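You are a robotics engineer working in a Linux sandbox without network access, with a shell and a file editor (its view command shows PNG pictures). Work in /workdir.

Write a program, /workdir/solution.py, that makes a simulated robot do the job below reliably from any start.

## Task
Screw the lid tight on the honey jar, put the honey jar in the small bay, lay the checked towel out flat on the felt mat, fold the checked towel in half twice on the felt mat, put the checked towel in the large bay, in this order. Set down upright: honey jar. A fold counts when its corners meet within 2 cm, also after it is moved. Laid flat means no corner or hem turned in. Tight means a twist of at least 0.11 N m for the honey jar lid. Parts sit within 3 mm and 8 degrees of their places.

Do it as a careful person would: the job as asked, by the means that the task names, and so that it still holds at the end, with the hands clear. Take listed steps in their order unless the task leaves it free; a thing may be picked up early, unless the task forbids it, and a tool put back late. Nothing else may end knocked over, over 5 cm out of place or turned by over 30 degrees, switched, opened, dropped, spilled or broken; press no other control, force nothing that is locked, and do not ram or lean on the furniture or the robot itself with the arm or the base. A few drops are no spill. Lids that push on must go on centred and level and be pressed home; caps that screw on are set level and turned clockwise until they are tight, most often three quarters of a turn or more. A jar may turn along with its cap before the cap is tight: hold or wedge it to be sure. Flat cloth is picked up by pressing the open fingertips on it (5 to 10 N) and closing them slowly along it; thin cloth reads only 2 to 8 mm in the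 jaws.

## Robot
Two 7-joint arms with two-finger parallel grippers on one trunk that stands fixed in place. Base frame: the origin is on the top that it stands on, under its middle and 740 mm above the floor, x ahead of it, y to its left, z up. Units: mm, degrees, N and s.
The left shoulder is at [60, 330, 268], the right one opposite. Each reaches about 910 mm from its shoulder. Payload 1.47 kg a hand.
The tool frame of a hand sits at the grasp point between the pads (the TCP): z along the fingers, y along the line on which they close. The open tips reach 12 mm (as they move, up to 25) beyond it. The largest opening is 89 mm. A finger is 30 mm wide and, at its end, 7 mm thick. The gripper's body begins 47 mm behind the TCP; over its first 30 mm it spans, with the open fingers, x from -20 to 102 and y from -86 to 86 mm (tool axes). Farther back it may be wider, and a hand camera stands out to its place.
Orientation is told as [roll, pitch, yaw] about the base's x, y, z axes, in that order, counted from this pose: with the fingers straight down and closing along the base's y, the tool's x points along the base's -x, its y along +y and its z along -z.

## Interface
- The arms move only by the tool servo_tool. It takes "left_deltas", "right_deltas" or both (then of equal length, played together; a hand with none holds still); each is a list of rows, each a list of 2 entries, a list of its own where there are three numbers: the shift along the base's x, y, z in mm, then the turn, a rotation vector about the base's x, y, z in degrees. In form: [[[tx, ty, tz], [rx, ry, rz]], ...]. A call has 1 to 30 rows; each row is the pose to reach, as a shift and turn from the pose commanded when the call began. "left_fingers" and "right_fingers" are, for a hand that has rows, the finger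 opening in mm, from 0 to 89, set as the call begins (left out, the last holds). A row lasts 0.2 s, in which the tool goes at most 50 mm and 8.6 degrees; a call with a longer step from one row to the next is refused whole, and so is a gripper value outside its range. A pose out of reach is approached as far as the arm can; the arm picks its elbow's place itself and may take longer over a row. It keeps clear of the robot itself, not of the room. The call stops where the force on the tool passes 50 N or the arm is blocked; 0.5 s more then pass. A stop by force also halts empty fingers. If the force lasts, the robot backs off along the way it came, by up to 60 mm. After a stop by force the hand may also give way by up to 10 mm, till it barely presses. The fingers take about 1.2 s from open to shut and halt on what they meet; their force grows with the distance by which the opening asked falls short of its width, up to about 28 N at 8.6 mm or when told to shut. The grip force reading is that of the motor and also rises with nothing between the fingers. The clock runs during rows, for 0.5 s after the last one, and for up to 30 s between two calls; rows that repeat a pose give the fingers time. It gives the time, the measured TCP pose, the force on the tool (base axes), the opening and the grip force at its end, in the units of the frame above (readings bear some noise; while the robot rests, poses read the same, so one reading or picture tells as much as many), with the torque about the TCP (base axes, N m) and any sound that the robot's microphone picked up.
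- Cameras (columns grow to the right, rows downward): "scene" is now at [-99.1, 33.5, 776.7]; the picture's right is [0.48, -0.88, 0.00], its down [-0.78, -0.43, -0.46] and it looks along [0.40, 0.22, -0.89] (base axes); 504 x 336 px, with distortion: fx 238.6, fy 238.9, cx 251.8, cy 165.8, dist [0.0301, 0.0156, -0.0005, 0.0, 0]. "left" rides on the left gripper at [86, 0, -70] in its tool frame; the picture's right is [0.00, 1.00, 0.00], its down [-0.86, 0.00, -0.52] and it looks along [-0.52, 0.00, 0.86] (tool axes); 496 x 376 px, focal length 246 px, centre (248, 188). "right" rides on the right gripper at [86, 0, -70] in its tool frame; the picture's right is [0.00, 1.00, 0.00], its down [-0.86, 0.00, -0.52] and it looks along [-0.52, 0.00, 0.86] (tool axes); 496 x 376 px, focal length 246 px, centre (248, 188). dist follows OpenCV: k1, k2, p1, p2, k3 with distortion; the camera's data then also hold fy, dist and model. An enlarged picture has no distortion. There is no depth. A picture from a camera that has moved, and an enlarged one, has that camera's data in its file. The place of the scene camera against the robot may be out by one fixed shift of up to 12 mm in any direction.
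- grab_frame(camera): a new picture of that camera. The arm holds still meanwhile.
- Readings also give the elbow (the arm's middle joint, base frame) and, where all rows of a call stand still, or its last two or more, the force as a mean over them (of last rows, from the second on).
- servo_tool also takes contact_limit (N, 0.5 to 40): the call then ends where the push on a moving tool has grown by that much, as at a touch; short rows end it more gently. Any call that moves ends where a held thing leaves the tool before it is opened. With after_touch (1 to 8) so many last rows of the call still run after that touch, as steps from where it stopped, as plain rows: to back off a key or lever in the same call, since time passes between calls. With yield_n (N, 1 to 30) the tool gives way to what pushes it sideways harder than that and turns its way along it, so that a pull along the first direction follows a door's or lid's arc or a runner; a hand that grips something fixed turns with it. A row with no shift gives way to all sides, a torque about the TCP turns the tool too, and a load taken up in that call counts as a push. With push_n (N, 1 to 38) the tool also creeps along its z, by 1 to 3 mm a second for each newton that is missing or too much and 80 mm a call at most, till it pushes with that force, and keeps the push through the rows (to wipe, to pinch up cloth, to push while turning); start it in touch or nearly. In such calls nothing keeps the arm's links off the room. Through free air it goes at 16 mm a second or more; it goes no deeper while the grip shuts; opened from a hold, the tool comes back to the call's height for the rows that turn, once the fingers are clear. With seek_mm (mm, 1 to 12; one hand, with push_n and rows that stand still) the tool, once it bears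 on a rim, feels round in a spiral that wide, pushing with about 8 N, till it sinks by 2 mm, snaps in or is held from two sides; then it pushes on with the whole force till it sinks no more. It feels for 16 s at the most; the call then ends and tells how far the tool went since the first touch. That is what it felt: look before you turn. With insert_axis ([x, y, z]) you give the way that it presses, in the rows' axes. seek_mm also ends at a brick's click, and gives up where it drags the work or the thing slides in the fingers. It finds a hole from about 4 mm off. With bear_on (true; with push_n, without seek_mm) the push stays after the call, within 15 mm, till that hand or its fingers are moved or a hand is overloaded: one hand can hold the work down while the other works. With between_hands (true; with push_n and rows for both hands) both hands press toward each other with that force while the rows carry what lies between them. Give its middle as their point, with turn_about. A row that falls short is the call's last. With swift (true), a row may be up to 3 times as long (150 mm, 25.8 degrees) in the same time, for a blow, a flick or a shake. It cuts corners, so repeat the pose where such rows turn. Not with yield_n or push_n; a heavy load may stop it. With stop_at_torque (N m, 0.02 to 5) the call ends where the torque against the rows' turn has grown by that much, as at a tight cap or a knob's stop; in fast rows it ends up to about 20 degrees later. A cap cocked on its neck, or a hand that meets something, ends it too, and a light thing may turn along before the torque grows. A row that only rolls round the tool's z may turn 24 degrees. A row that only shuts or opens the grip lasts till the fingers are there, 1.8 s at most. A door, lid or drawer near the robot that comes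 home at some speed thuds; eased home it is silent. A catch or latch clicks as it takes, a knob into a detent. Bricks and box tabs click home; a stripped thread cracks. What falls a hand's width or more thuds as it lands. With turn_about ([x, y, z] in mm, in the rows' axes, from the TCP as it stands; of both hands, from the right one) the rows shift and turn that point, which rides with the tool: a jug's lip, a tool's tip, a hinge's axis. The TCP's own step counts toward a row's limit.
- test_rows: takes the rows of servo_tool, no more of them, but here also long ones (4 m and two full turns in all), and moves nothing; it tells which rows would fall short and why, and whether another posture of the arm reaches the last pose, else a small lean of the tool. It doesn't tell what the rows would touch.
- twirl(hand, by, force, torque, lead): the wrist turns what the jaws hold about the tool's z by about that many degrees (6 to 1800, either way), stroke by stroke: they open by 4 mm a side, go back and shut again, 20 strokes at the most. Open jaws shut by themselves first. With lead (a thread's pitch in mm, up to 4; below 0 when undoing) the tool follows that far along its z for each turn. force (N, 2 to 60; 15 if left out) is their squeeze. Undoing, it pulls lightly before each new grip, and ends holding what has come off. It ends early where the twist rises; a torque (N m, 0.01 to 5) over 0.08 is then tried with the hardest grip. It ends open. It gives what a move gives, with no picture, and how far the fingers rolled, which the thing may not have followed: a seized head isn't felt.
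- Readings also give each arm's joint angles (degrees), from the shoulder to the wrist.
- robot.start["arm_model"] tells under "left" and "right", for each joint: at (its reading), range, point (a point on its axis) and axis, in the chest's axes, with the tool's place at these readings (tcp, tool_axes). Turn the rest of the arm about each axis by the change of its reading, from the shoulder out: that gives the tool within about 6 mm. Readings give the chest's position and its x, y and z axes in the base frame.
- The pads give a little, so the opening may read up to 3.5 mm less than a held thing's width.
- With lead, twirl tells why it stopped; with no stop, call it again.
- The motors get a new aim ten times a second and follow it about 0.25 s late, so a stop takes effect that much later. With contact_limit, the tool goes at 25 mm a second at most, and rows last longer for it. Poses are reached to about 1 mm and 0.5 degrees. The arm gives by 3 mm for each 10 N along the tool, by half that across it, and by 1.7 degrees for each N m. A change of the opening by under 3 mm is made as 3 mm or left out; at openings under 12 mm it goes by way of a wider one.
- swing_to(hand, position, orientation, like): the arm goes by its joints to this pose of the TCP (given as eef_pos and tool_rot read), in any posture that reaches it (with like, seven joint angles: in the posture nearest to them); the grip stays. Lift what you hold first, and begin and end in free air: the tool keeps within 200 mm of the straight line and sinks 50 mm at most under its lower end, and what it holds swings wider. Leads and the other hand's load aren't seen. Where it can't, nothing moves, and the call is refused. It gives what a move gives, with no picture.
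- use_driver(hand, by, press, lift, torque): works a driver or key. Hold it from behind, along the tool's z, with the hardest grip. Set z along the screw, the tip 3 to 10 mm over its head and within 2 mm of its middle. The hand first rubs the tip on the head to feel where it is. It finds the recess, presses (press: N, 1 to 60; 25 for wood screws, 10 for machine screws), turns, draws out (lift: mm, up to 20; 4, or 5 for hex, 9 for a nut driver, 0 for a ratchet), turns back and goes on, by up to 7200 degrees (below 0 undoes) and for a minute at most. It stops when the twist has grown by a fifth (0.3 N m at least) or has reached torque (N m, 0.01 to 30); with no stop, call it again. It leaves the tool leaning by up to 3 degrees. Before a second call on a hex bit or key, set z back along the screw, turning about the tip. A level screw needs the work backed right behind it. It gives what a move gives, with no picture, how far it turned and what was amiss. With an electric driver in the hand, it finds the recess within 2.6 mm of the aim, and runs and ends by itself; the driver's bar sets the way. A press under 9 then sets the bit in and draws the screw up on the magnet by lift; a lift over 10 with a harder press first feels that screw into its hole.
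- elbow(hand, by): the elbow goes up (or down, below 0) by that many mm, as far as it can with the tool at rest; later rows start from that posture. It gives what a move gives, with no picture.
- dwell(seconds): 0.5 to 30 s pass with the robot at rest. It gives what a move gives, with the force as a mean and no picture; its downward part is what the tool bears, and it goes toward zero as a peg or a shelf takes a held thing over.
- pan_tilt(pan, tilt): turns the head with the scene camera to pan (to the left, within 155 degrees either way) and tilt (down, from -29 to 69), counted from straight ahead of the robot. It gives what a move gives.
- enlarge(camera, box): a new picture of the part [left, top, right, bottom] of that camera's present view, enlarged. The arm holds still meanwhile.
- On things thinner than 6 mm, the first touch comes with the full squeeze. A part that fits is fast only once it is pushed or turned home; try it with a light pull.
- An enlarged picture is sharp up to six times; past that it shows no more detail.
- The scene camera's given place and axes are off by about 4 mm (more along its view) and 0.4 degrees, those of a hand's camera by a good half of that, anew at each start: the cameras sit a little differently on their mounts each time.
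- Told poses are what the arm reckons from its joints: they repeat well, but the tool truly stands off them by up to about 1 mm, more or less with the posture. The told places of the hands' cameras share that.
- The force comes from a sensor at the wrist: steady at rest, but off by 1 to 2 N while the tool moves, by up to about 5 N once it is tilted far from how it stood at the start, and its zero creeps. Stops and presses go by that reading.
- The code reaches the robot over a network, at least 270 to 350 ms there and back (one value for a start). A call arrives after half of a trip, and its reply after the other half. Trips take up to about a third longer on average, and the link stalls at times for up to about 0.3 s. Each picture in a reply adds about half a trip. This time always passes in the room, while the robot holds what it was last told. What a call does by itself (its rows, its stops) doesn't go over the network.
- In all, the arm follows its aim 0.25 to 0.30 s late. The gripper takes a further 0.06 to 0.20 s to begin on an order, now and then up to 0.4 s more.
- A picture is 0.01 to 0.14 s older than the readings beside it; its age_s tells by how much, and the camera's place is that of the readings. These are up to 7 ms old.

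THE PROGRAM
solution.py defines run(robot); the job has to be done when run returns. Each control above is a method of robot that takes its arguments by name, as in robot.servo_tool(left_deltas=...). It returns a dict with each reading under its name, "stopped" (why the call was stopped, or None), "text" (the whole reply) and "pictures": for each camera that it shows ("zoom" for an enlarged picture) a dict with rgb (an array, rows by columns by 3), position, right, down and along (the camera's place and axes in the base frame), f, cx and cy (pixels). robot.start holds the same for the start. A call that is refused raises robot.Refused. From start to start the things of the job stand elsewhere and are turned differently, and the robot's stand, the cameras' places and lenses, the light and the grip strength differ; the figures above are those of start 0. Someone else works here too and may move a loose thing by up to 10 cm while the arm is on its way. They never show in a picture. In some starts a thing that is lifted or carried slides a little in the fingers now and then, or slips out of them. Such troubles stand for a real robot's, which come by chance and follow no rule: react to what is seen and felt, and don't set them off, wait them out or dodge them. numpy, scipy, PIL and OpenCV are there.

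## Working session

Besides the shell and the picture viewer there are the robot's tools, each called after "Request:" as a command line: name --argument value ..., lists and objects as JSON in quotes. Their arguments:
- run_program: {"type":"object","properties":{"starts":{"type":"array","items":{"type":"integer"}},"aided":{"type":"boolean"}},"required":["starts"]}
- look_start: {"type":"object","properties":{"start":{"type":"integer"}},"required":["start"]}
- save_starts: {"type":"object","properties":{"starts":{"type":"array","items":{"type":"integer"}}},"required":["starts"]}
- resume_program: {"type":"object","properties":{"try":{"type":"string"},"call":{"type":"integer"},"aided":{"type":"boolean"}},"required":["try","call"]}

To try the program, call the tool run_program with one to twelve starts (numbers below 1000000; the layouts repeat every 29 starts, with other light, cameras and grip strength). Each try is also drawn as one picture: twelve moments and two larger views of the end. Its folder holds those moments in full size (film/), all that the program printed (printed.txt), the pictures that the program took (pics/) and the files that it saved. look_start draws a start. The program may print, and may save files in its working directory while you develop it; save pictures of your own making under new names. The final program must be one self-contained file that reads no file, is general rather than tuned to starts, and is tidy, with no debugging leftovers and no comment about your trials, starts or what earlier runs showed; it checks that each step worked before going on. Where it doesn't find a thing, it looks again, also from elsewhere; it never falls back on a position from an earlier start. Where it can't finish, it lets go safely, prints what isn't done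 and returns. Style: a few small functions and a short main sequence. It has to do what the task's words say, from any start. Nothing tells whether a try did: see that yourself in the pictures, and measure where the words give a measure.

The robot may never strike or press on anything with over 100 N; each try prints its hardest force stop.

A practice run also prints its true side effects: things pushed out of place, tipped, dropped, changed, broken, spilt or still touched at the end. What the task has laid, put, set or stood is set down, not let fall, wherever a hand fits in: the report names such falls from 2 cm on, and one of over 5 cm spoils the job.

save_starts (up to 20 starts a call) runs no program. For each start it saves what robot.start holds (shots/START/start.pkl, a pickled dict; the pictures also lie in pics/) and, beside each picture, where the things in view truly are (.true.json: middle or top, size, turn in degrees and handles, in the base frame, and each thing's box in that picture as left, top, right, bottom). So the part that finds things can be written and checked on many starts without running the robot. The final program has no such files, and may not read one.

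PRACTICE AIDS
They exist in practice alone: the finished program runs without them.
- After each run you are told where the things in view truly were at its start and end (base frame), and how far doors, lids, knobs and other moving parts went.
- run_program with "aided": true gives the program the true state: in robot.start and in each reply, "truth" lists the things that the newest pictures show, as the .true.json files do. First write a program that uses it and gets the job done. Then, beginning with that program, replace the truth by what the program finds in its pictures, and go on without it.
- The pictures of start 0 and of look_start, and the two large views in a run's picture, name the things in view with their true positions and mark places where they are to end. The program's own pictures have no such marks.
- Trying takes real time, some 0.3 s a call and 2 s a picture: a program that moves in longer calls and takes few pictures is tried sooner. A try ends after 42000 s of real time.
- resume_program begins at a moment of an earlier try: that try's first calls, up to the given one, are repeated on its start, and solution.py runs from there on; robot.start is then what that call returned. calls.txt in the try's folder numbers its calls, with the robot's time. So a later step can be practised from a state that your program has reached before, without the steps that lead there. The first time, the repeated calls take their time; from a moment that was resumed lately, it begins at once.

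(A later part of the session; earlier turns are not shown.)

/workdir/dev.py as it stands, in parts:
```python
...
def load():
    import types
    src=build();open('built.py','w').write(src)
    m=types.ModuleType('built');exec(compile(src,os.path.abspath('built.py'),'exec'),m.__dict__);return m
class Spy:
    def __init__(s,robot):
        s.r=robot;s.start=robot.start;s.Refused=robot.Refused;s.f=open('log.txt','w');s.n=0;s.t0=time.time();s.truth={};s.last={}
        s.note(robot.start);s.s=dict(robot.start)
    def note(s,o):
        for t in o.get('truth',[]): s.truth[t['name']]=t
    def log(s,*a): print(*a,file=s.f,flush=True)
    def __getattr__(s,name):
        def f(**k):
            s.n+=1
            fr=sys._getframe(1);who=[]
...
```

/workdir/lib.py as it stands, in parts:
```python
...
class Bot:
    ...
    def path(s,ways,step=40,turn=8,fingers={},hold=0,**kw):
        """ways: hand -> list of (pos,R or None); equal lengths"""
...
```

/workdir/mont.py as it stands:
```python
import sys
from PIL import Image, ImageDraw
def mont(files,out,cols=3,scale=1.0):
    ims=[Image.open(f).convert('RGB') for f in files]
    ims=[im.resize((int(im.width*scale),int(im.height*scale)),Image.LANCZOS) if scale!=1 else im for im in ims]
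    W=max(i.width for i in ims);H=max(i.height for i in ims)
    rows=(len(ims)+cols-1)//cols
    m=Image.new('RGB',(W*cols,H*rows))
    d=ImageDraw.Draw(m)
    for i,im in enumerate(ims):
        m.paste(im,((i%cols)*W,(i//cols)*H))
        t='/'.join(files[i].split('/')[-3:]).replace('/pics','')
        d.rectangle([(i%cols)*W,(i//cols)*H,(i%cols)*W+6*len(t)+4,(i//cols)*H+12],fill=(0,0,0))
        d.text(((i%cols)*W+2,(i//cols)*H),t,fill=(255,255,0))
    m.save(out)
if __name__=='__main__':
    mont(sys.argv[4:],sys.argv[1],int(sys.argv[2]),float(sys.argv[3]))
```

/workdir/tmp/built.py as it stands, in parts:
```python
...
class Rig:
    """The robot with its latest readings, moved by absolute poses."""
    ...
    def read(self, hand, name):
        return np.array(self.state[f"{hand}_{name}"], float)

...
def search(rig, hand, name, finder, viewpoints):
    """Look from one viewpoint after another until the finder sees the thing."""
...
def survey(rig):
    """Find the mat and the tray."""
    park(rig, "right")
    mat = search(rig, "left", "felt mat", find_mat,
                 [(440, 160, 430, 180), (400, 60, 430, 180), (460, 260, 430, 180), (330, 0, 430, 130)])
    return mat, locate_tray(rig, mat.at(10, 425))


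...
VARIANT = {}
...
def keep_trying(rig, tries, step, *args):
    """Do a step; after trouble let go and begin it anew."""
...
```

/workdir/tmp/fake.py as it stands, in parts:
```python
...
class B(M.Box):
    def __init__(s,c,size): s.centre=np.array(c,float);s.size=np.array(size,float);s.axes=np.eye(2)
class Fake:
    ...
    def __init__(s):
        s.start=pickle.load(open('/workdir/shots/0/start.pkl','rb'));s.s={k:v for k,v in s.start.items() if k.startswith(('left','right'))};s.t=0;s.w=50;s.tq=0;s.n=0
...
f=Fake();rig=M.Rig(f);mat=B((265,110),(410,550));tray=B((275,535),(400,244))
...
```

View /workdir/tmp/m.png

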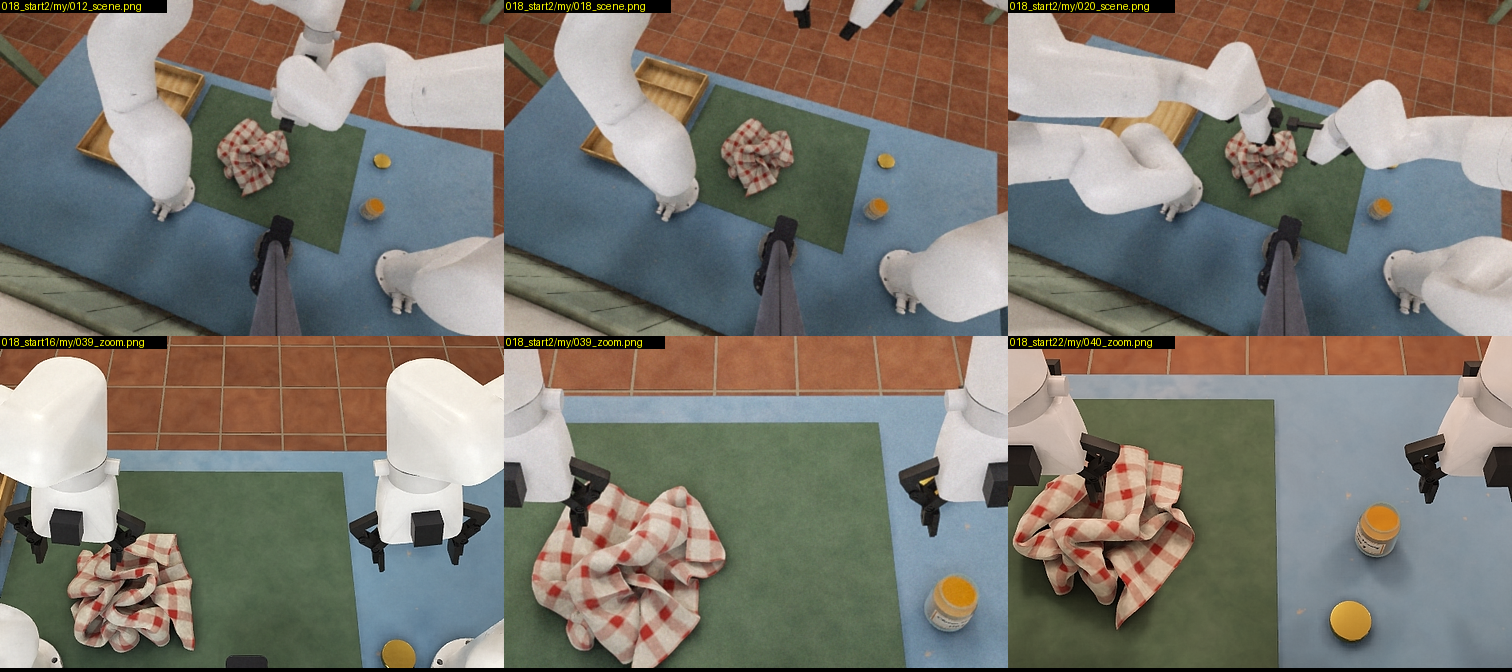

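```bash
cd /workdir; cat > solution.py <<'E'
import sys,os,traceback,time;sys.path.insert(0,'/workdir');sys.path.insert(0,'/workdir/tmp')
import dev, numpy as np
STARTS=[2,3,5,6,7,8,10,12,13,16,22,23]
def run(robot):
    M=dev.load();spy=dev.Spy(robot,limit=85*60);rig=M.Rig(spy)
    M.print=lambda *a:(print(*a) if str(a[0]).startswith(('TROUBLE','VARIANT','DONE')) or ':' in str(a[0]) else None,spy.log('>>>',*a))
    k=STARTS.index(int(os.getcwd().split('start')[-1]))
    stagger,peel=[(0,20),(10,0),(4,12)][k%3]
    S=[(60,8),(80,5),(80,8),(70,7)]
    M.VARIANT.update(stagger=stagger,peel=peel,comb=k%2,scoops=(S*2)[k//3:k//3+3]);M.print('VARIANT',M.VARIANT)
    def attempt(n,step,*a):
        try:return M.keep_trying(rig,n,step,*a)
        except M.Trouble as t:M.print('TROUBLE',t,[f.name for f in traceback.extract_tb(t.__traceback__)][2:])
    try:
        mat,tray=M.survey(rig)
        jar=attempt(3,M.close_jar,mat)
        if jar is not None:tray=attempt(2,M.stow_jar,tray,jar) or tray
        attempt(3,M.fold_and_stow,mat,tray)
        M.print('DONE')
    except dev.Late:M.print('TROUBLE late')
E
python3 - <<'E'
s=open('/workdir/dev.py').read()
s=s.replace("class Spy:\n    def __init__(s,robot):\n","class Late(Exception):pass\nclass Spy:\n    def __init__(s,robot,limit=1e9):\n        s.limit=limit\n")
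s=s.replace("            s.n+=1\n","            s.n+=1\n            if time.time()-s.t0>s.limit:raise Late()\n")
open('/workdir/dev.py','w').write(s)
E
cd tmp; python3 fake.py | tail -3
```

```text
second [350.  70.] [225. 150.] 1.0
side [array([462.5, 145. ]), array([462.5,  -5. ])]
372.2000000000004 385
```

Request:
run_program --starts '[2,3,5,6,7,8,10,12,13,16,22,23]' --aided true

```text
start 2: the program ran to its end; ended at 629 s after 298 calls; force stops 0; side effects: gift towel is still touched; picture: runs/019_start2/film.png
truly, at the start (base frame, mm): honey jar middle [203.0, -225.0, 31.0], turned -80.0 degrees; honey jar lid middle [373.0, -234.0, 6.0], turned 128.0 degrees; small bay top [427.0, 535.0, 6.0], turned 90.0 degrees; checked towel middle [244.0, 157.0, 24.0], its own corners [[109.0, 134.0, 12.0], [196.0, 207.0, 4.0], [356.0, 174.0, 4.0], [263.0, 82.0, 14.0]], 27% lying open; felt mat top [265.0, 110.0, 3.0], turned 90.0 degrees; gift tray middle [275.0, 535.0, 20.0], turned -90.0 degrees
truly, at the end (base frame, mm): honey jar middle [430.0, 532.0, 37.0], turned -59.0 degrees; honey jar lid middle [430.0, 532.0, 64.0], turned -117.0 degrees; small bay top [427.0, 535.0, 6.0], turned 90.0 degrees; checked towel middle [308.0, -6.0, 18.0], its own corners [[252.0, 260.0, 102.0], [472.0, -96.0, 4.0], [219.0, -276.0, 11.0], [463.0, 94.0, 4.0]], 54% lying open; felt mat top [265.0, 110.0, 3.0], turned 90.0 degrees; large bay top [230.0, 535.0, 6.0], turned 90.0 degrees; gift tray middle [275.0, 535.0, 20.0], turned -90.0 degrees
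VARIANT {'stagger': 0, 'peel': 20, 'comb': 0, 'scoops': [(60, 8), (80, 5), (80, 8)]}
fold_and_stow: swing_to was refused: it found no way there; nothing moved
fold_and_stow: the second fold is not even
TROUBLE late

start 3: the program ran to its end; ended at 650 s after 307 calls; force stops 0; side effects: gift towel is still touched; picture: runs/019_start3/film.png
truly, at the start (base frame, mm): honey jar middle [442.0, -174.0, 31.0], turned -157.0 degrees; honey jar lid middle [188.0, -174.0, 6.0], turned -61.0 degrees; small bay top [477.0, 585.0, 6.0], turned 90.0 degrees; checked towel middle [339.0, 221.0, 26.0], its own corners [[237.0, 115.0, 5.0], [281.0, 251.0, 4.0], [437.0, 284.0, 4.0], [399.0, 149.0, 22.0]], 25% lying open; felt mat top [315.0, 160.0, 3.0], turned 90.0 degrees; large bay top [280.0, 585.0, 6.0], turned 90.0 degrees; gift tray middle [325.0, 585.0, 20.0], turned -90.0 degrees
truly, at the end (base frame, mm): checked towel middle [437.0, 122.0, 5.0], its own corners [[511.0, -103.0, 8.0], [511.0, 349.0, 12.0], [511.0, 351.0, 4.0], [511.0, -108.0, 4.0]], 51% lying open; felt mat top [315.0, 160.0, 3.0], turned 90.0 degrees
VARIANT {'stagger': 10, 'peel': 0, 'comb': 1, 'scoops': [(60, 8), (80, 5), (80, 8)]}
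fold_and_stow: the second fold is not even
TROUBLE late

start 5: the program ran to its end; ended at 685 s after 322 calls; force stops 1, the hardest at 60 N; side effects: gift towel is still touched; picture: runs/019_start5/film.png
truly, at the start (base frame, mm): honey jar middle [412.0, -234.0, 31.0], turned -64.0 degrees; honey jar lid middle [390.0, -146.0, 6.0], turned -106.0 degrees; small bay top [477.0, 585.0, 6.0], turned 90.0 degrees; checked towel middle [347.0, 233.0, 24.0], its own corners [[257.0, 125.0, 4.0], [292.0, 246.0, 4.0], [417.0, 311.0, 22.0], [489.0, 189.0, 4.0]], 27% lying open; felt mat top [315.0, 160.0, 3.0], turned 90.0 degrees; large bay top [280.0, 585.0, 6.0], turned 90.0 degrees; gift tray middle [325.0, 585.0, 20.0], turned -90.0 degrees
truly, at the end (base frame, mm): checked towel middle [437.0, 124.0, 6.0], its own corners [[508.0, -91.0, 4.0], [521.0, 331.0, 7.0], [520.0, 328.0, 8.0], [511.0, -79.0, 5.0]], 47% lying open; felt mat top [315.0, 160.0, 3.0], turned 90.0 degrees
VARIANT {'stagger': 4, 'peel': 12, 'comb': 0, 'scoops': [(60, 8), (80, 5), (80, 8)]}
fold_and_stow: stopped in row 3 (left hand): the force on the tool passed its limit at 60 N (the readings are from after the stop); the commanded pose is now the measured one
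TROUBLE late

start 6: the program ran to its end; ended at 368 s after 178 calls; force stops 0; side effects: gift towel on the floor; picture: runs/019_start6/film.png
truly, at the start (base frame, mm): honey jar middle [435.0, -250.0, 31.0], turned 1.0 degrees; honey jar lid middle [167.0, -214.0, 6.0], turned 3.0 degrees; small bay top [477.0, 585.0, 6.0], turned 90.0 degrees; checked towel middle [317.0, 205.0, 25.0], its own corners [[242.0, 91.0, 4.0], [272.0, 225.0, 4.0], [409.0, 278.0, 4.0], [403.0, 172.0, 4.0]], 22% lying open; felt mat top [315.0, 160.0, 3.0], turned 90.0 degrees; large bay top [280.0, 585.0, 6.0], turned 90.0 degrees; gift tray middle [325.0, 585.0, 20.0], turned -90.0 degrees
truly, at the end (base frame, mm): honey jar middle [479.0, 586.0, 37.0], turned 29.0 degrees; honey jar lid middle [479.0, 586.0, 64.0], turned 128.0 degrees; small bay top [477.0, 585.0, 6.0], turned 90.0 degrees; checked towel middle [563.0, 157.0, -717.0], its own corners [[667.0, 127.0, -739.0], [584.0, 304.0, -737.0], [499.0, 176.0, -734.0], [559.0, 173.0, -690.0]], 18% lying open; felt mat top [315.0, 160.0, 3.0], turned 90.0 degrees; large bay top [280.0, 585.0, 6.0], turned 90.0 degrees
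VARIANT {'stagger': 0, 'peel': 20, 'comb': 1, 'scoops': [(80, 5), (80, 8), (70, 7)]}
fold_and_stow: no corner of the towel was found
fold_and_stow: the towel was not found
fold_and_stow: the towel was not found
TROUBLE the towel was not found ['fold_and_stow', 'spread', 'hold_diagonal', 'take_heap', 'see_towel', 'search']
DONE

start 7: the program ran to its end; ended at 596 s after 274 calls; force stops 0; side effects: none; picture: runs/019_start7/film.png
truly, at the start (base frame, mm): honey jar middle [369.0, -211.0, 31.0], turned -61.0 degrees; honey jar lid middle [178.0, -250.0, 6.0], turned 34.0 degrees; small bay top [427.0, 535.0, 6.0], turned 90.0 degrees; checked towel middle [274.0, 190.0, 26.0], its own corners [[141.0, 126.0, 8.0], [233.0, 227.0, 4.0], [380.0, 228.0, 4.0], [352.0, 51.0, 4.0]], 26% lying open; felt mat top [265.0, 110.0, 3.0], turned 90.0 degrees; gift tray middle [275.0, 535.0, 20.0], turned -90.0 degrees
truly, at the end (base frame, mm): honey jar middle [427.0, 532.0, 37.0], turned -32.0 degrees; honey jar lid middle [427.0, 532.0, 64.0], turned 165.0 degrees; small bay top [427.0, 535.0, 6.0], turned 90.0 degrees; checked towel middle [440.0, 80.0, -9.0], its own corners [[273.0, -136.0, 4.0], [325.0, 314.0, 10.0], [522.0, 262.0, -99.0], [539.0, -141.0, -66.0]], 75% lying open; felt mat top [265.0, 110.0, 3.0], turned 90.0 degrees; large bay top [230.0, 535.0, 6.0], turned 90.0 degrees; gift tray middle [275.0, 535.0, 20.0], turned -90.0 degrees
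VARIANT {'stagger': 10, 'peel': 0, 'comb': 0, 'scoops': [(80, 5), (80, 8), (70, 7)]}
fold_and_stow: the second fold is not even
TROUBLE late

start 8: the program ran to its end; ended at 639 s after 309 calls; force stops 1, the hardest at 56 N; side effects: gift towel is still touched; picture: runs/019_start8/film.png
truly, at the start (base frame, mm): honey jar middle [231.0, -226.0, 31.0], turned 116.0 degrees; honey jar lid middle [335.0, -233.0, 6.0], turned 162.0 degrees; small bay top [427.0, 535.0, 6.0], turned 90.0 degrees; checked towel middle [236.0, 138.0, 24.0], its own corners [[106.0, 90.0, 8.0], [193.0, 174.0, 4.0], [348.0, 160.0, 12.0], [348.0, 46.0, 4.0]], 26% lying open; felt mat top [265.0, 110.0, 3.0], turned 90.0 degrees; gift tray middle [275.0, 535.0, 20.0], turned -90.0 degrees
truly, at the end (base frame, mm): honey jar middle [426.0, 530.0, 37.0], turned 136.0 degrees; checked towel middle [349.0, 56.0, 5.0], its own corners [[515.0, 275.0, 4.0], [490.0, -180.0, 1.0], [164.0, -157.0, 4.0], [232.0, 294.0, 6.0]], 96% lying open; felt mat top [265.0, 110.0, 3.0], turned 90.0 degrees; gift tray middle [275.0, 535.0, 20.0], turned -90.0 degrees
VARIANT {'stagger': 4, 'peel': 12, 'comb': 1, 'scoops': [(80, 5), (80, 8), (70, 7)]}
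fold_and_stow: the second fold is not even
TROUBLE late

start 10: the program ran to its end; ended at 617 s after 287 calls; force stops 1, the hardest at 59 N; side effects: gift towel is still touched; picture: runs/019_start10/film.png
truly, at the start (base frame, mm): honey jar middle [233.0, -311.0, 31.0], turned -116.0 degrees; honey jar lid middle [242.0, -209.0, 6.0], turned -127.0 degrees; small bay top [427.0, 535.0, 6.0], turned 90.0 degrees; checked towel middle [229.0, 156.0, 27.0], its own corners [[117.0, 96.0, 7.0], [178.0, 189.0, 4.0], [331.0, 215.0, 4.0], [274.0, 43.0, 16.0]], 26% lying open; felt mat top [265.0, 110.0, 3.0], turned 90.0 degrees; large bay top [230.0, 535.0, 6.0], turned 90.0 degrees
truly, at the end (base frame, mm): honey jar middle [427.0, 535.0, 37.0], turned -84.0 degrees; honey jar lid middle [427.0, 535.0, 64.0], turned 7.0 degrees; small bay top [427.0, 535.0, 6.0], turned 90.0 degrees; checked towel middle [281.0, 7.0, 14.0], its own corners [[228.0, 225.0, 75.0], [415.0, -104.0, 4.0], [199.0, -253.0, 8.0], [434.0, 35.0, 11.0]], 51% lying open; felt mat top [265.0, 110.0, 3.0], turned 90.0 degrees; large bay top [230.0, 535.0, 6.0], turned 90.0 degrees; gift tray middle [275.0, 535.0, 20.0], turned -90.0 degrees
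VARIANT {'stagger': 0, 'peel': 20, 'comb': 0, 'scoops': [(80, 8), (70, 7), (60, 8)]}
fold_and_stow: the first fold is not even
fold_and_stow: stopped in row 3 (left hand): the force on the tool passed its limit at 59 N (the readings are from after the stop); the commanded pose is now the measured one
TROUBLE late

start 12: the program ran to its end; ended at 349 s after 165 calls; force stops 0; side effects: gift towel on the floor; picture: runs/019_start12/film.png
truly, at the start (base frame, mm): honey jar middle [387.0, -280.0, 31.0], turned -117.0 degrees; honey jar lid middle [132.0, -240.0, 6.0], turned -91.0 degrees; small bay top [427.0, 535.0, 6.0], turned 90.0 degrees; checked towel middle [300.0, 174.0, 24.0], its own corners [[185.0, 93.0, 4.0], [249.0, 198.0, 4.0], [415.0, 220.0, 8.0], [334.0, 136.0, 56.0]], 25% lying open; felt mat top [265.0, 110.0, 3.0], turned 90.0 degrees; gift tray middle [275.0, 535.0, 20.0], turned -90.0 degrees
truly, at the end (base frame, mm): honey jar middle [427.0, 535.0, 37.0], turned -79.0 degrees; honey jar lid middle [427.0, 535.0, 64.0], turned 47.0 degrees; small bay top [427.0, 535.0, 6.0], turned 90.0 degrees; checked towel middle [521.0, 116.0, -712.0], its own corners [[492.0, 61.0, -739.0], [480.0, 108.0, -723.0], [642.0, 91.0, -737.0], [455.0, 93.0, -737.0]], 16% lying open; felt mat top [265.0, 110.0, 3.0], turned 90.0 degrees; large bay top [230.0, 535.0, 6.0], turned 90.0 degrees
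VARIANT {'stagger': 10, 'peel': 0, 'comb': 1, 'scoops': [(80, 8), (70, 7), (60, 8)]}
fold_and_stow: no corner of the towel was found
fold_and_stow: the towel was not found
fold_and_stow: the towel was not found
TROUBLE the towel was not found ['fold_and_stow', 'spread', 'hold_diagonal', 'take_heap', 'see_towel', 'search']
DONE

start 13: the program ran to its end; ended at 681 s after 306 calls; force stops 1, the hardest at 60 N; side effects: gift towel is still touched; picture: runs/019_start13/film.png
truly, at the start (base frame, mm): honey jar middle [424.0, -225.0, 31.0], turned 65.0 degrees; honey jar lid middle [230.0, -272.0, 6.0], turned 169.0 degrees; small bay top [427.0, 535.0, 6.0], turned 90.0 degrees; checked towel middle [312.0, 141.0, 23.0], its own corners [[181.0, 83.0, 4.0], [265.0, 184.0, 4.0], [417.0, 190.0, 4.0], [401.0, 28.0, 4.0]], 27% lying open; felt mat top [265.0, 110.0, 3.0], turned 90.0 degrees; gift tray middle [275.0, 535.0, 20.0], turned -90.0 degrees
truly, at the end (base frame, mm): honey jar middle [429.0, 533.0, 37.0], turned 92.0 degrees; honey jar lid middle [429.0, 533.0, 64.0], turned -63.0 degrees; small bay top [427.0, 535.0, 6.0], turned 90.0 degrees; checked towel middle [350.0, 294.0, 40.0], its own corners [[274.0, 146.0, 4.0], [299.0, 486.0, 147.0], [282.0, 323.0, 5.0], [442.0, 50.0, 9.0]], 39% lying open; felt mat top [265.0, 110.0, 3.0], turned 90.0 degrees; large bay top [230.0, 535.0, 6.0], turned 90.0 degrees; gift tray middle [275.0, 535.0, 20.0], turned -90.0 degrees
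VARIANT {'stagger': 4, 'peel': 12, 'comb': 0, 'scoops': [(80, 8), (70, 7), (60, 8)]}
fold_and_stow: stopped in row 3 (left hand): the force on the tool passed its limit at 60 N (the readings are from after the stop); the commanded pose is now the measured one
fold_and_stow: the second fold is not even
TROUBLE late

start 16: the program ran to its end; ended at 639 s after 303 calls; force stops 0; side effects: gift towel is still touched; picture: runs/019_start16/film.png
truly, at the start (base frame, mm): honey jar middle [323.0, -274.0, 31.0], turned -44.0 degrees; honey jar lid middle [96.0, -224.0, 6.0], turned -103.0 degrees; small bay top [377.0, 535.0, 6.0], turned 90.0 degrees; checked towel middle [185.0, 184.0, 26.0], its own corners [[104.0, 80.0, 5.0], [138.0, 209.0, 4.0], [267.0, 272.0, 4.0], [229.0, 126.0, 26.0]], 21% lying open; felt mat top [215.0, 110.0, 3.0], turned 90.0 degrees; gift tray middle [225.0, 535.0, 20.0], turned -90.0 degrees
truly, at the end (base frame, mm): honey jar middle [378.0, 531.0, 37.0], turned -55.0 degrees; honey jar lid middle [378.0, 531.0, 64.0], turned -17.0 degrees; small bay top [377.0, 535.0, 6.0], turned 90.0 degrees; checked towel middle [217.0, 15.0, 18.0], its own corners [[217.0, 262.0, 4.0], [333.0, -25.0, 4.0], [208.0, -232.0, 96.0], [260.0, 165.0, 4.0]], 28% lying open; felt mat top [215.0, 110.0, 3.0], turned 90.0 degrees; gift tray middle [225.0, 535.0, 20.0], turned -90.0 degrees; candle middle [-205.0, -390.0, 50.0], turned 70.0 degrees
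VARIANT {'stagger': 0, 'peel': 20, 'comb': 1, 'scoops': [(70, 7), (60, 8), (80, 5)]}
fold_and_stow: the towel's flaps were not seen
fold_and_stow: the first fold is not even
TROUBLE late

start 22: the program ran to its end; ended at 704 s after 342 calls; force stops 0; side effects: gift towel is still touched; picture: runs/019_start22/film.png
truly, at the start (base frame, mm): honey jar middle [299.0, -147.0, 31.0], turned -149.0 degrees; honey jar lid middle [187.0, -107.0, 6.0], turned 35.0 degrees; small bay top [477.0, 685.0, 6.0], turned 90.0 degrees; checked towel middle [308.0, 206.0, 26.0], its own corners [[177.0, 171.0, 6.0], [269.0, 247.0, 4.0], [426.0, 249.0, 6.0], [408.0, 105.0, 4.0]], 25% lying open; large bay top [280.0, 685.0, 6.0], turned 90.0 degrees; gift tray middle [325.0, 685.0, 20.0], turned -90.0 degrees
truly, at the end (base frame, mm): checked towel middle [329.0, -6.0, 22.0], its own corners [[491.0, 108.0, 4.0], [292.0, -249.0, 66.0], [288.0, -166.0, 20.0], [287.0, 236.0, 19.0]], 39% lying open; felt mat top [315.0, 260.0, 3.0], turned 90.0 degrees; large bay top [280.0, 685.0, 6.0], turned 90.0 degrees; candle middle [-85.0, -310.0, 35.0], turned 104.0 degrees; candle middle [-105.0, -240.0, 50.0], turned 70.0 degrees
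VARIANT {'stagger': 10, 'peel': 0, 'comb': 0, 'scoops': [(70, 7), (60, 8), (80, 5)]}
close_jar: the lid did not get tight
fold_and_stow: the second fold is not even
TROUBLE late

start 23: the program ran to its end; ended at 566 s after 262 calls; force stops 2, the hardest at 68 N; side effects: gift towel is still touched; picture: runs/019_start23/film.png
truly, at the start (base frame, mm): honey jar middle [218.0, -140.0, 31.0], turned 33.0 degrees; honey jar lid middle [417.0, -165.0, 6.0], turned -105.0 degrees; small bay top [427.0, 635.0, 6.0], turned 90.0 degrees; checked towel middle [284.0, 294.0, 25.0], its own corners [[174.0, 213.0, 8.0], [255.0, 304.0, 4.0], [386.0, 359.0, 4.0], [337.0, 293.0, 28.0]], 23% lying open; felt mat top [265.0, 210.0, 3.0], turned 90.0 degrees; gift tray middle [275.0, 635.0, 20.0], turned -90.0 degrees
truly, at the end (base frame, mm): honey jar middle [310.0, -137.0, 25.0], turned -79.0 degrees; honey jar lid middle [284.0, -142.0, 25.0], turned -79.0 degrees; checked towel middle [299.0, 0.0, 24.0], its own corners [[256.0, -247.0, 68.0], [300.0, 1.0, 4.0], [240.0, 249.0, 18.0], [456.0, -94.0, 1.0]], 37% lying open; felt mat top [265.0, 210.0, 3.0], turned 90.0 degrees; large bay top [230.0, 635.0, 6.0], turned 90.0 degrees; gift tray middle [275.0, 635.0, 20.0], turned -90.0 degrees; candle middle [-135.0, -360.0, 35.0], turned 104.0 degrees; candle middle [-155.0, -290.0, 50.0], turned 70.0 degrees
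VARIANT {'stagger': 4, 'peel': 12, 'comb': 1, 'scoops': [(70, 7), (60, 8), (80, 5)]}
stow_jar: stopped in row 4 (left hand): the held thing left the tool; the commanded pose is now the measured one
stow_jar: the jar was not found
TROUBLE the jar was not found ['stow_jar', 'locate', 'search']
fold_and_stow: stopped in row 3 (left hand): the force on the tool passed its limit at 58 N (the readings are from after the stop); the commanded pose is now the measured one
fold_and_stow: stopped in row 3 (right hand): the force on the tool passed its limit at 68 N (the readings are from after the stop); the commanded pose is now the measured one
TROUBLE late
```

```bash
cd /workdir; for s in 2 3 5 6 7 8 10 12 13 16 22 23; do echo "== $s"; awk '/^#/{n=$1;t=$2} /^>>>/{print n,t,$0}' runs/019_start$s/log.txt | grep -v VARIANT | sed -E 's/np.float64//g; s/array//g; s/([0-9]\.[0-9])[0-9]+/\1/g; s/ +/ /g; s/>>> //; s/\(the readings.*//' | cut -c1-210; done
```

```text
== 2
#96 t=195.7 fold_and_stow: swing_to was refused: it found no way there; nothing moved
#126 t=270.1 span 470.0
#155 t=328.4 span 438.8
#167 t=351.9 near {'left': ([298.2, 297.3]), 'right': ([ 282.7, -154.2])} [(1.2), (0.3)]
#182 t=380.2 flat 1.0 {(1, 1): (([527.3, 256.9]), (0.0)), (1, -1): (([ 495. , -201.6]), (5.8)), (-1, 1): (([230.3, 296.2]), (1.6)), (-1, -1): (([ 162.2, -161.6]), (4.6))}
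#184 t=383.5 side [([226.5, 298.6]), ([515.8, 264.5])]
#191 t=399.9 side [([ 487.7, -200.6]), ([ 159.6, -153.6])]
#198 t=417.0 span 443.9
#209 t=439.2 first [397.6 49. ] [184.5 472.5] 0.9
#211 t=442.1 side [([488.1, 284.3]), ([ 471.4, -191.2])]
#219 t=454.2 side [([491.7, 284.4]), ([ 471.9, -187.4])]
#244 t=507.6 second [381.1 -38.7] [211.5 288. ] 0.8
#244 t=507.6 fold_and_stow: the second fold is not even
#269 t=565.1 span 396.0
#286 t=604.6 span 469.1
#290 t=612.6 flaps [478.3 99. ] [ 484.3 -102. ] [(1.8), (3.3)]
#298 t=628.8 TROUBLE late
== 3
#92 t=187.9 span 470.0
#96 t=196.4 flaps [515.4 137. ] [ 477.4 -120. ] [(1.8), (2.0)]
#110 t=228.4 span 416.2
#122 t=251.0 near {'left': ([331.4, 351.2]), 'right': ([ 323. , -101.8])} [(5.0), (0.4)]
#137 t=279.6 flat 1.1 {(1, 1): (([553.6, 346.4]), (5.9)), (1, -1): (([ 540. , -118.4]), (4.5)), (-1, 1): (([221.4, 346. ]), (4.1)), (-1, -1): (([ 208.5, -109.4]), (2.7))}
#139 t=282.9 side [([223.5, 340.2]), ([552.5, 341.2])]
#146 t=299.1 side [([ 546.3, -108.9]), ([ 214.3, -102.9])]
#153 t=315.2 span 438.2
#164 t=338.6 first [431. 118.3] [171.8 469.9] 0.9
#166 t=341.4 side [([512.7, 354. ]), ([ 510.7, -113.4])]
#191 t=395.3 second [411.9 92.5] [290.5 217. ] 0.7
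#191 t=395.3 fold_and_stow: the second fold is not even
#230 t=489.6 span 468.1
#248 t=527.1 span 402.4
#260 t=553.2 near {'left': ([280.9, 333.1]), 'right': ([ 319.8, -122.7])} [(1.4), (1.8)]
#275 t=581.8 flat 1.1 {(1, 1): (([547. , 353.4]), (6.5)), (1, -1): (([ 539.9, -116.9]), (6.4)), (-1, 1): (([214.1, 344.8]), (2.9)), (-1, -1): (([ 207. , -108.7]), (0.6))}
#277 t=585.0 side [([215.6, 343.1]), ([548.6, 342.1])]
#284 t=601.0 side [([ 544.4, -105.8]), ([ 211.4, -100.8])]
#291 t=618.6 span 436.6
#302 t=642.2 first [431.3 118.1] [175.1 469.6] 0.9
#304 t=645.1 side [([512.5, 355.5]), ([ 507.7, -112.4])]
#307 t=650.3 TROUBLE late
== 5
#110 t=238.9 span 471.0
#114 t=247.4 flaps [517.6 131. ] [480.6 -95. ] [(3.8), (1.2)]
#128 t=277.4 span 439.2
#140 t=299.5 near {'left': ([313. , 349.1]), 'right': ([ 317. , -109.6])} [(2.2), (1.9)]
#144 t=307.9 fold_and_stow: stopped in row 3 (left hand): the force on the tool passed its limit at 60 N 
#173 t=376.8 span 469.9
#177 t=384.9 flaps [518.6 88. ] [511.6 -98. ] [(2.5), (4.1)]
#191 t=414.9 span 400.2
#203 t=440.1 near {'left': ([350.9, 290.7]), 'right': ([314.6, -89.2])} [(7.2), (5.1)]
#219 t=477.5 span 374.1
#231 t=501.1 near {'left': ([312.7, 327.7]), 'right': ([333.2, -81.5])} [(5.0), (2.0)]
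#247 t=537.3 span 437.1
#259 t=560.0 near {'left': ([321.7, 340.7]), 'right': ([ 324.5, -117. ])} [(2.2), (2.6)]
#274 t=588.4 flat 1.1 {(1, 1): (([539.6, 356.4]), (4.5)), (1, -1): (([ 542.9, -106.3]), (3.7)), (-1, 1): (([207.9, 349.4]), (4.2)), (-1, -1): (([ 211.5, -108.6]), (2.8))}
#276 t=591.7 side [([210.7, 337.9]), ([541.7, 349.9])]
#283 t=608.1 side [([544.2, -98.4]), ([214.2, -98.4])]
#290 t=624.0 span 430.6
#301 t=646.3 first [427.8 122.7] [175.5 469.5] 0.9
#303 t=649.1 side [([506.8, 357.3]), ([ 509.7, -110.2])]
#311 t=660.0 side [([507.7, 356.5]), ([ 510.5, -109.5])]
#322 t=685.3 TROUBLE late
== 6
#105 t=221.8 span 450.7
#122 t=266.7 span 469.6
#126 t=275.5 flaps [481.4 111. ] [ 452.4 -136. ] [(0.0), (0.0)]
#140 t=307.5 span 434.8
#156 t=333.6 fold_and_stow: no corner of the towel was found
#168 t=353.2 fold_and_stow: the towel was not found
#176 t=364.5 fold_and_stow: the towel was not found
#178 t=367.9 TROUBLE the towel was not found ['fold_and_stow', 'spread', 'hold_diagonal', 'take_heap', 'see_towel', 'search']
#178 t=367.9 DONE
== 7
#93 t=193.6 span 470.0
#97 t=201.8 flaps [458.9 139. ] [422.9 -92. ] [(3.8), (1.1)]
#111 t=232.1 span 438.5
#123 t=255.7 near {'left': ([266.3, 298.6]), 'right': ([ 274.3, -156.5])} [(2.3), (2.5)]
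#138 t=283.9 flat 1.1 {(1, 1): (([499.6, 289.6]), (4.9)), (1, -1): (([ 485. , -179.2]), (4.4)), (-1, 1): (([164.1, 296.3]), (2.9)), (-1, -1): (([ 148.6, -166.1]), (3.4))}
#140 t=287.2 side [([171.8, 288.9]), ([504.8, 281.9])]
#147 t=303.2 side [([ 490.8, -162.7]), ([ 153.8, -155.7])]
#154 t=319.7 span 435.1
#165 t=341.7 first [377.6 61.5] [174.6 469.3] 0.9
#167 t=344.6 side [([454.1, 298. ]), ([ 459.7, -173.3])]
#192 t=400.4 second [358. -41.5] [217.1 255.2] 0.8
#192 t=400.4 fold_and_stow: the second fold is not even
#249 t=542.0 span 467.7
#253 t=550.0 flaps [487.9 117. ] [ 406.9 -119. ] [(1.7), (2.3)]
#267 t=581.1 span 398.5
#274 t=596.0 TROUBLE late
== 8
#108 t=219.1 span 468.7
#112 t=227.2 flaps [449.4 120. ] [ 401.4 -114. ] [(1.4), (2.4)]
#126 t=259.0 span 402.7
#138 t=281.1 near {'left': ([285.5, 296.6]), 'right': ([ 272.8, -157.3])} [(0.9), (3.8)]
#153 t=308.6 flat 1.0 {(1, 1): (([506.1, 285.8]), (2.5)), (1, -1): (([ 492. , -171.9]), (3.6)), (-1, 1): (([182.8, 289.3]), (1.8)), (-1, -1): (([ 165.1, -161.2]), (2.2))}
#155 t=311.9 side [([192.5, 290.6]), ([510.5, 285.6])]
#162 t=328.3 side [([ 494.6, -164.5]), ([ 166.6, -154.5])]
#169 t=344.8 span 436.8
#180 t=367.6 first [379.3 62.9] [170.5 461.6] 0.9
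#182 t=370.5 side [([456.6, 293.6]), ([ 459.9, -165.7])]
#190 t=382.2 side [([459. , 293.4]), ([ 460.2, -165.1])]
#215 t=437.6 second [355.6 17.8] [280.5 252. ] 0.7
#215 t=437.6 fold_and_stow: the second fold is not even
#256 t=531.1 span 469.9
#260 t=538.9 flaps [449.4 80. ] [ 488.4 -103. ] [(2.0), (3.1)]
#274 t=569.0 span 428.4
#286 t=593.3 near {'left': ([289.1, 283.5]), 'right': ([ 268.1, -169.2])} [(0.7), (2.3)]
#301 t=619.6 flat 1.0 {(1, 1): (([519.9, 258.8]), (1.5)), (1, -1): (([ 486.5, -188.6]), (5.9)), (-1, 1): (([214.5, 283.3]), (1.5)), (-1, -1): (([ 158.9, -159.7]), (2.5))}
#303 t=622.9 side [([157.9, 288. ]), ([512.2, 266.1])]
#309 t=639.3 TROUBLE late
== 10
#103 t=218.4 span 421.8
#120 t=261.1 span 469.6
#138 t=299.9 span 435.6
#150 t=321.2 near {'left': ([261.4, 287.5]), 'right': ([ 289.9, -167.1])} [(4.1), (0.6)]
#165 t=349.1 flat 1.0 {(1, 1): (([523. , 238.4]), (2.1)), (1, -1): (([ 471. , -228.1]), (3.8)), (-1, 1): (([268.4, 304.1]), (4.2)), (-1, -1): (([ 150.4, -148.6]), (2.2))}
#167 t=352.4 side [([271.3, 295.1]), ([514.7, 233.3])]
#174 t=368.6 side [([ 468.3, -222.4]), ([ 179.9, -147.6])]
#181 t=385.5 span 437.5
#192 t=407.5 first [388.8 44.2] [202.5 486. ] 0.8
#192 t=407.5 fold_and_stow: the first fold is not even
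#215 t=462.6 span 469.3
#219 t=470.8 flaps [453.5 162. ] [ 373.5 -103. ] [(2.0), (1.0)]
#233 t=501.6 span 439.8
#245 t=523.7 near {'left': ([264.4, 283.9]), 'right': ([ 332.1, -176.3])} [(3.7), (2.0)]
#249 t=531.3 fold_and_stow: stopped in row 3 (left hand): the force on the tool passed its limit at 59 N 
#277 t=597.1 span 470.0
#281 t=605.1 flaps [452.5 64. ] [ 414.5 -100. ] [(1.7), (3.7)]
#287 t=617.1 TROUBLE late
== 12
#94 t=208.8 span 395.2
#109 t=248.3 span 469.8
#113 t=257.2 flaps [386. 117.] [ 462. -119.] [(2.8), (2.6)]
#127 t=288.1 span 414.6
#143 t=313.2 fold_and_stow: no corner of the towel was found
#155 t=333.6 fold_and_stow: the towel was not found
#163 t=345.4 fold_and_stow: the towel was not found
#165 t=348.9 TROUBLE the towel was not found ['fold_and_stow', 'spread', 'hold_diagonal', 'take_heap', 'see_towel', 'search']
#165 t=348.9 DONE
== 13
#96 t=216.9 span 468.6
#100 t=225.2 flaps [412.4 121. ] [432.4 -63. ] [(1.7), (3.3)]
#114 t=259.6 span 379.5
#126 t=283.2 near {'left': ([315.9, 327.8]), 'right': ([ 281.9, -130.2])} [(21.9), (0.6)]
#142 t=320.0 span 427.6
#154 t=344.2 near {'left': ([282.6, 304. ]), 'right': ([ 279.9, -153.9])} [(1.0), (1.9)]
#158 t=351.5 fold_and_stow: stopped in row 3 (left hand): the force on the tool passed its limit at 60 N 
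#185 t=420.5 span 469.8
#203 t=461.8 span 374.1
#215 t=487.5 near {'left': ([267.8, 284.9]), 'right': ([ 239.4, -142.7])} [(5.7), (5.0)]
#230 t=515.5 flat 1.0 {(1, 1): (([526.8, 245.8]), (2.1)), (1, -1): (([ 495.8, -175.2]), (2.7)), (-1, 1): (([206.6, 271.6]), (1.0)), (-1, -1): (([ 165.8, -156.8]), (1.2))}
#232 t=519.1 side [([205.1, 272.9]), ([513.7, 247.7])]
#239 t=532.4 side [([ 494.8, -174.4]), ([ 158.8, -143. ])]
#246 t=549.0 span 403.8
#257 t=572.6 first [385.9 51. ] [175.1 433.7] 0.9
#259 t=575.8 side [([466.2, 256.9]), ([ 467.5, -163.9])]
#267 t=589.3 side [([468.3, 258.9]), ([ 468. , -163.5])]
#292 t=647.2 second [362.1 -43.3] [228. 265.5] 0.7
#292 t=647.2 fold_and_stow: the second fold is not even
#306 t=680.4 TROUBLE late
== 16
#118 t=247.4 span 467.9
#122 t=255.4 fold_and_stow: the towel's flaps were not seen
#151 t=320.6 span 470.0
#155 t=328.5 flaps [418.3 135. ] [339.3 -86. ] [(1.3), (2.0)]
#169 t=355.1 span 379.6
#180 t=373.5 near {'left': ([246.8, 298.7]), 'right': ([ 230.1, -159. ])} [(15.8), (2.0)]
#196 t=407.8 span 427.3
#208 t=428.8 near {'left': ([229.1, 296.2]), 'right': ([ 228.7, -159.5])} [(2.5), (2.2)]
#223 t=454.7 flat 1.0 {(1, 1): (([474.3, 244.5]), (0.1)), (1, -1): (([ 458.6, -220.6]), (6.2)), (-1, 1): (([224.1, 294.1]), (2.9)), (-1, -1): (([ 124.3, -161.1]), (3.5))}
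#225 t=457.8 side [([224.3, 294.1]), ([463.2, 249.3])]
#232 t=473.6 side [([ 458.5, -202.8]), ([ 127.5, -143.8])]
#239 t=489.7 span 436.6
#250 t=511.3 first [348.3 42.1] [201. 486.] 0.8
#250 t=511.3 fold_and_stow: the first fold is not even
#273 t=565.3 span 448.4
#288 t=606.8 span 468.7
#292 t=615.5 flaps [273.3 166. ] [329.3 -28. ] [(3.1), (1.9)]
#303 t=638.8 TROUBLE late
== 22
#103 t=179.2 close_jar: the lid did not get tight
#179 t=339.6 span 469.7
#183 t=348.7 flaps [520.5 126. ] [472.5 -97. ] [(5.7), (1.2)]
#197 t=380.1 span 438.5
#209 t=403.1 near {'left': ([316.2, 447.8]), 'right': ([324.9, -12.2])} [(1.8), (0.6)]
#224 t=430.6 flat 1.1 {(1, 1): (([537.2, 453.5]), (3.7)), (1, -1): (([534.6, -10.8]), (3.1)), (-1, 1): (([205.6, 449.9]), (3.8)), (-1, -1): (([206.8, -7.6]), (0.8))}
#226 t=433.9 side [([213.4, 443.7]), ([540.4, 449.7])]
#233 t=449.9 side [([540.7, -1.2]), ([205.7, -0.2])]
#240 t=466.1 span 436.4
#251 t=488.9 first [430.2 222.1] [172.5 466.5] 0.9
#253 t=491.7 side [([506.9, 457.3]), ([510.4, -9.3])]
#278 t=549.7 second [400.6 126.2] [230. 257.5] 0.7
#278 t=549.7 fold_and_stow: the second fold is not even
#321 t=646.9 span 371.1
#336 t=691.1 span 469.0
#342 t=703.5 TROUBLE late
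== 23
#76 t=149.9 stow_jar: stopped in row 4 (left hand): the held thing left the tool; the commanded pose is now the measured one
#91 t=176.4 stow_jar: the jar was not found
#93 t=179.8 TROUBLE the jar was not found ['stow_jar', 'locate', 'search']
#127 t=259.4 fold_and_stow: stopped in row 3 (left hand): the force on the tool passed its limit at 58 N 
#159 t=335.7 span 405.0
#174 t=371.8 span 469.7
#178 t=380.0 flaps [361.1 4. ] [ 333.1 -106. ] [(2.0), (2.9)]
#188 t=396.8 fold_and_stow: stopped in row 3 (right hand): the force on the tool passed its limit at 68 N 
#257 t=555.5 span 470.2
#261 t=563.4 flaps [325.1 179. ] [ 454.1 -104. ] [(0.0), (0.0)]
#262 t=565.5 TROUBLE late
```

```bash
cd /workdir; cat > tmp/st.py <<'E'
# st.py run pattern : truth of the towel at pictures taken by functions matching pattern
import sys,glob,json,re,numpy as np
run,pat=sys.argv[1:3]
for d in sorted(glob.glob(f'/workdir/runs/{run}_start*'),key=lambda d:int(d.split('start')[-1])):
    lines=open(d+'/log.txt').read().split('\n');last='';n=''
    for l in lines:
        if l.startswith('#'):n=l.split()[0]
        if 'checked towel' in l and l.strip().startswith('*'):last=l.split('checked towel')[1]
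        if l.startswith('>>>') and re.search(pat,l):
            c=np.array(json.loads(last.split(' open')[0]));D=[int(np.linalg.norm(c[i]-c[j])) for i,j in((0,1),(1,2),(2,3),(3,0))]
            print(d.split('start')[-1],n,l.split()[1],last.replace(', ',','),D)
E
python3 tmp/st.py 019 '^>>> (flat|first|second)'
```

```text
2 #182 flat  [[547,254,-3],[488,-193,1],[165,-154,5],[228,297,4]] open=1.0 top=10 [450, 325, 455, 321]
2 #209 first  [[483,275,7],[467,-178,5],[467,-171,4],[449,286,5]] open=0.52 top=20 [453, 7, 457, 35]
2 #244 second  [[481,57,2],[434,49,4],[380,68,4],[383,108,4]] open=0.32 top=32 [47, 57, 40, 110]
3 #137 flat  [[553,343,1],[542,-111,1],[216,-105,4],[227,342,4]] open=1.0 top=12 [454, 326, 447, 326]
3 #164 first  [[511,348,6],[513,-106,5],[512,-110,4],[511,347,5]] open=0.52 top=11 [454, 4, 457, 1]
3 #191 second  [[498,193,4],[502,197,4],[559,75,1],[512,41,4]] open=0.31 top=38 [5, 134, 58, 152]
3 #275 flat  [[541,-106,3],[545,348,8],[219,346,4],[215,-102,8]] open=0.99 top=11 [454, 326, 448, 326]
3 #302 first  [[511,-103,8],[511,349,12],[511,351,4],[511,-108,4]] open=0.51 top=14 [452, 8, 459, 6]
5 #274 flat  [[216,-102,4],[214,342,4],[540,351,3],[542,-104,1]] open=0.99 top=11 [444, 326, 455, 326]
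5 #301 first  [[509,-107,4],[509,350,7],[508,351,8],[511,-103,5]] open=0.52 top=11 [457, 1, 454, 4]
7 #138 flat  [[503,283,2],[483,-172,11],[157,-160,4],[176,293,4]] open=1.0 top=11 [455, 326, 453, 327]
7 #165 first  [[459,290,8],[459,-164,13],[460,-168,6],[459,291,6]] open=0.51 top=13 [454, 8, 459, 2]
7 #192 second  [[461,70,4],[446,66,4],[382,77,4],[368,85,5]] open=0.3 top=38 [15, 64, 16, 94]
8 #153 flat  [[513,286,7],[496,-168,1],[171,-158,4],[190,293,4]] open=1.0 top=8 [454, 325, 451, 323]
8 #180 first  [[460,294,13],[462,-160,5],[460,-164,4],[459,293,4]] open=0.52 top=13 [454, 4, 457, 9]
8 #215 second  [[448,138,4],[451,145,4],[501,60,3],[462,-71,4]] open=0.34 top=35 [7, 98, 136, 209]
8 #301 flat  [[538,263,2],[489,-182,1],[165,-158,4],[214,288,6]] open=0.99 top=12 [447, 324, 448, 324]
10 #165 flat  [[541,212,-58],[472,-224,1],[158,-143,5],[276,295,4]] open=0.97 top=13 [445, 324, 453, 284]
10 #192 first  [[490,258,4],[458,-196,2],[457,-176,4],[417,278,11]] open=0.55 top=20 [455, 20, 455, 76]
13 #230 flat  [[166,-151,4],[200,239,15],[518,216,3],[492,-173,1]] open=0.92 top=15 [391, 319, 389, 326]
13 #257 first  [[463,-160,4],[463,231,4],[462,233,10],[465,-160,5]] open=0.46 top=16 [391, 6, 393, 2]
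13 #292 second  [[340,84,5],[327,72,4],[455,14,8],[465,23,17]] open=0.3 top=50 [17, 140, 16, 139]
16 #223 flat  [[452,-213,1],[495,232,-61],[222,292,5],[133,-152,5]] open=0.96 top=11 [451, 287, 452, 324]
16 #250 first  [[412,-192,1],[447,261,7],[375,284,11],[413,-170,4]] open=0.56 top=20 [454, 75, 455, 22]
22 #224 flat  [[543,450,1],[537,-7,6],[211,-4,6],[216,446,5]] open=0.99 top=8 [457, 326, 450, 327]
22 #251 first  [[511,452,6],[511,-3,9],[510,-8,4],[510,450,4]] open=0.53 top=9 [455, 7, 458, 3]
22 #278 second  [[513,233,5],[505,231,4],[406,235,4],[383,253,19]] open=0.29 top=41 [8, 99, 32, 132]
```

```bash
cd /workdir; R=runs/019_start; python3 mont.py tmp/m.png 4 0.9 ${R}2/my/182_left.png ${R}3/my/137_left.png ${R}3/my/275_left.png ${R}5/my/274_left.png ${R}7/my/138_left.png ${R}8/my/153_left.png ${R}8/my/301_left.png ${R}10/my/165_left.png ${R}13/my/230_left.png ${R}16/my/223_left.png ${R}22/my/224_left.png ${R}22/my/251_left.png
```

```text
(no output)
```

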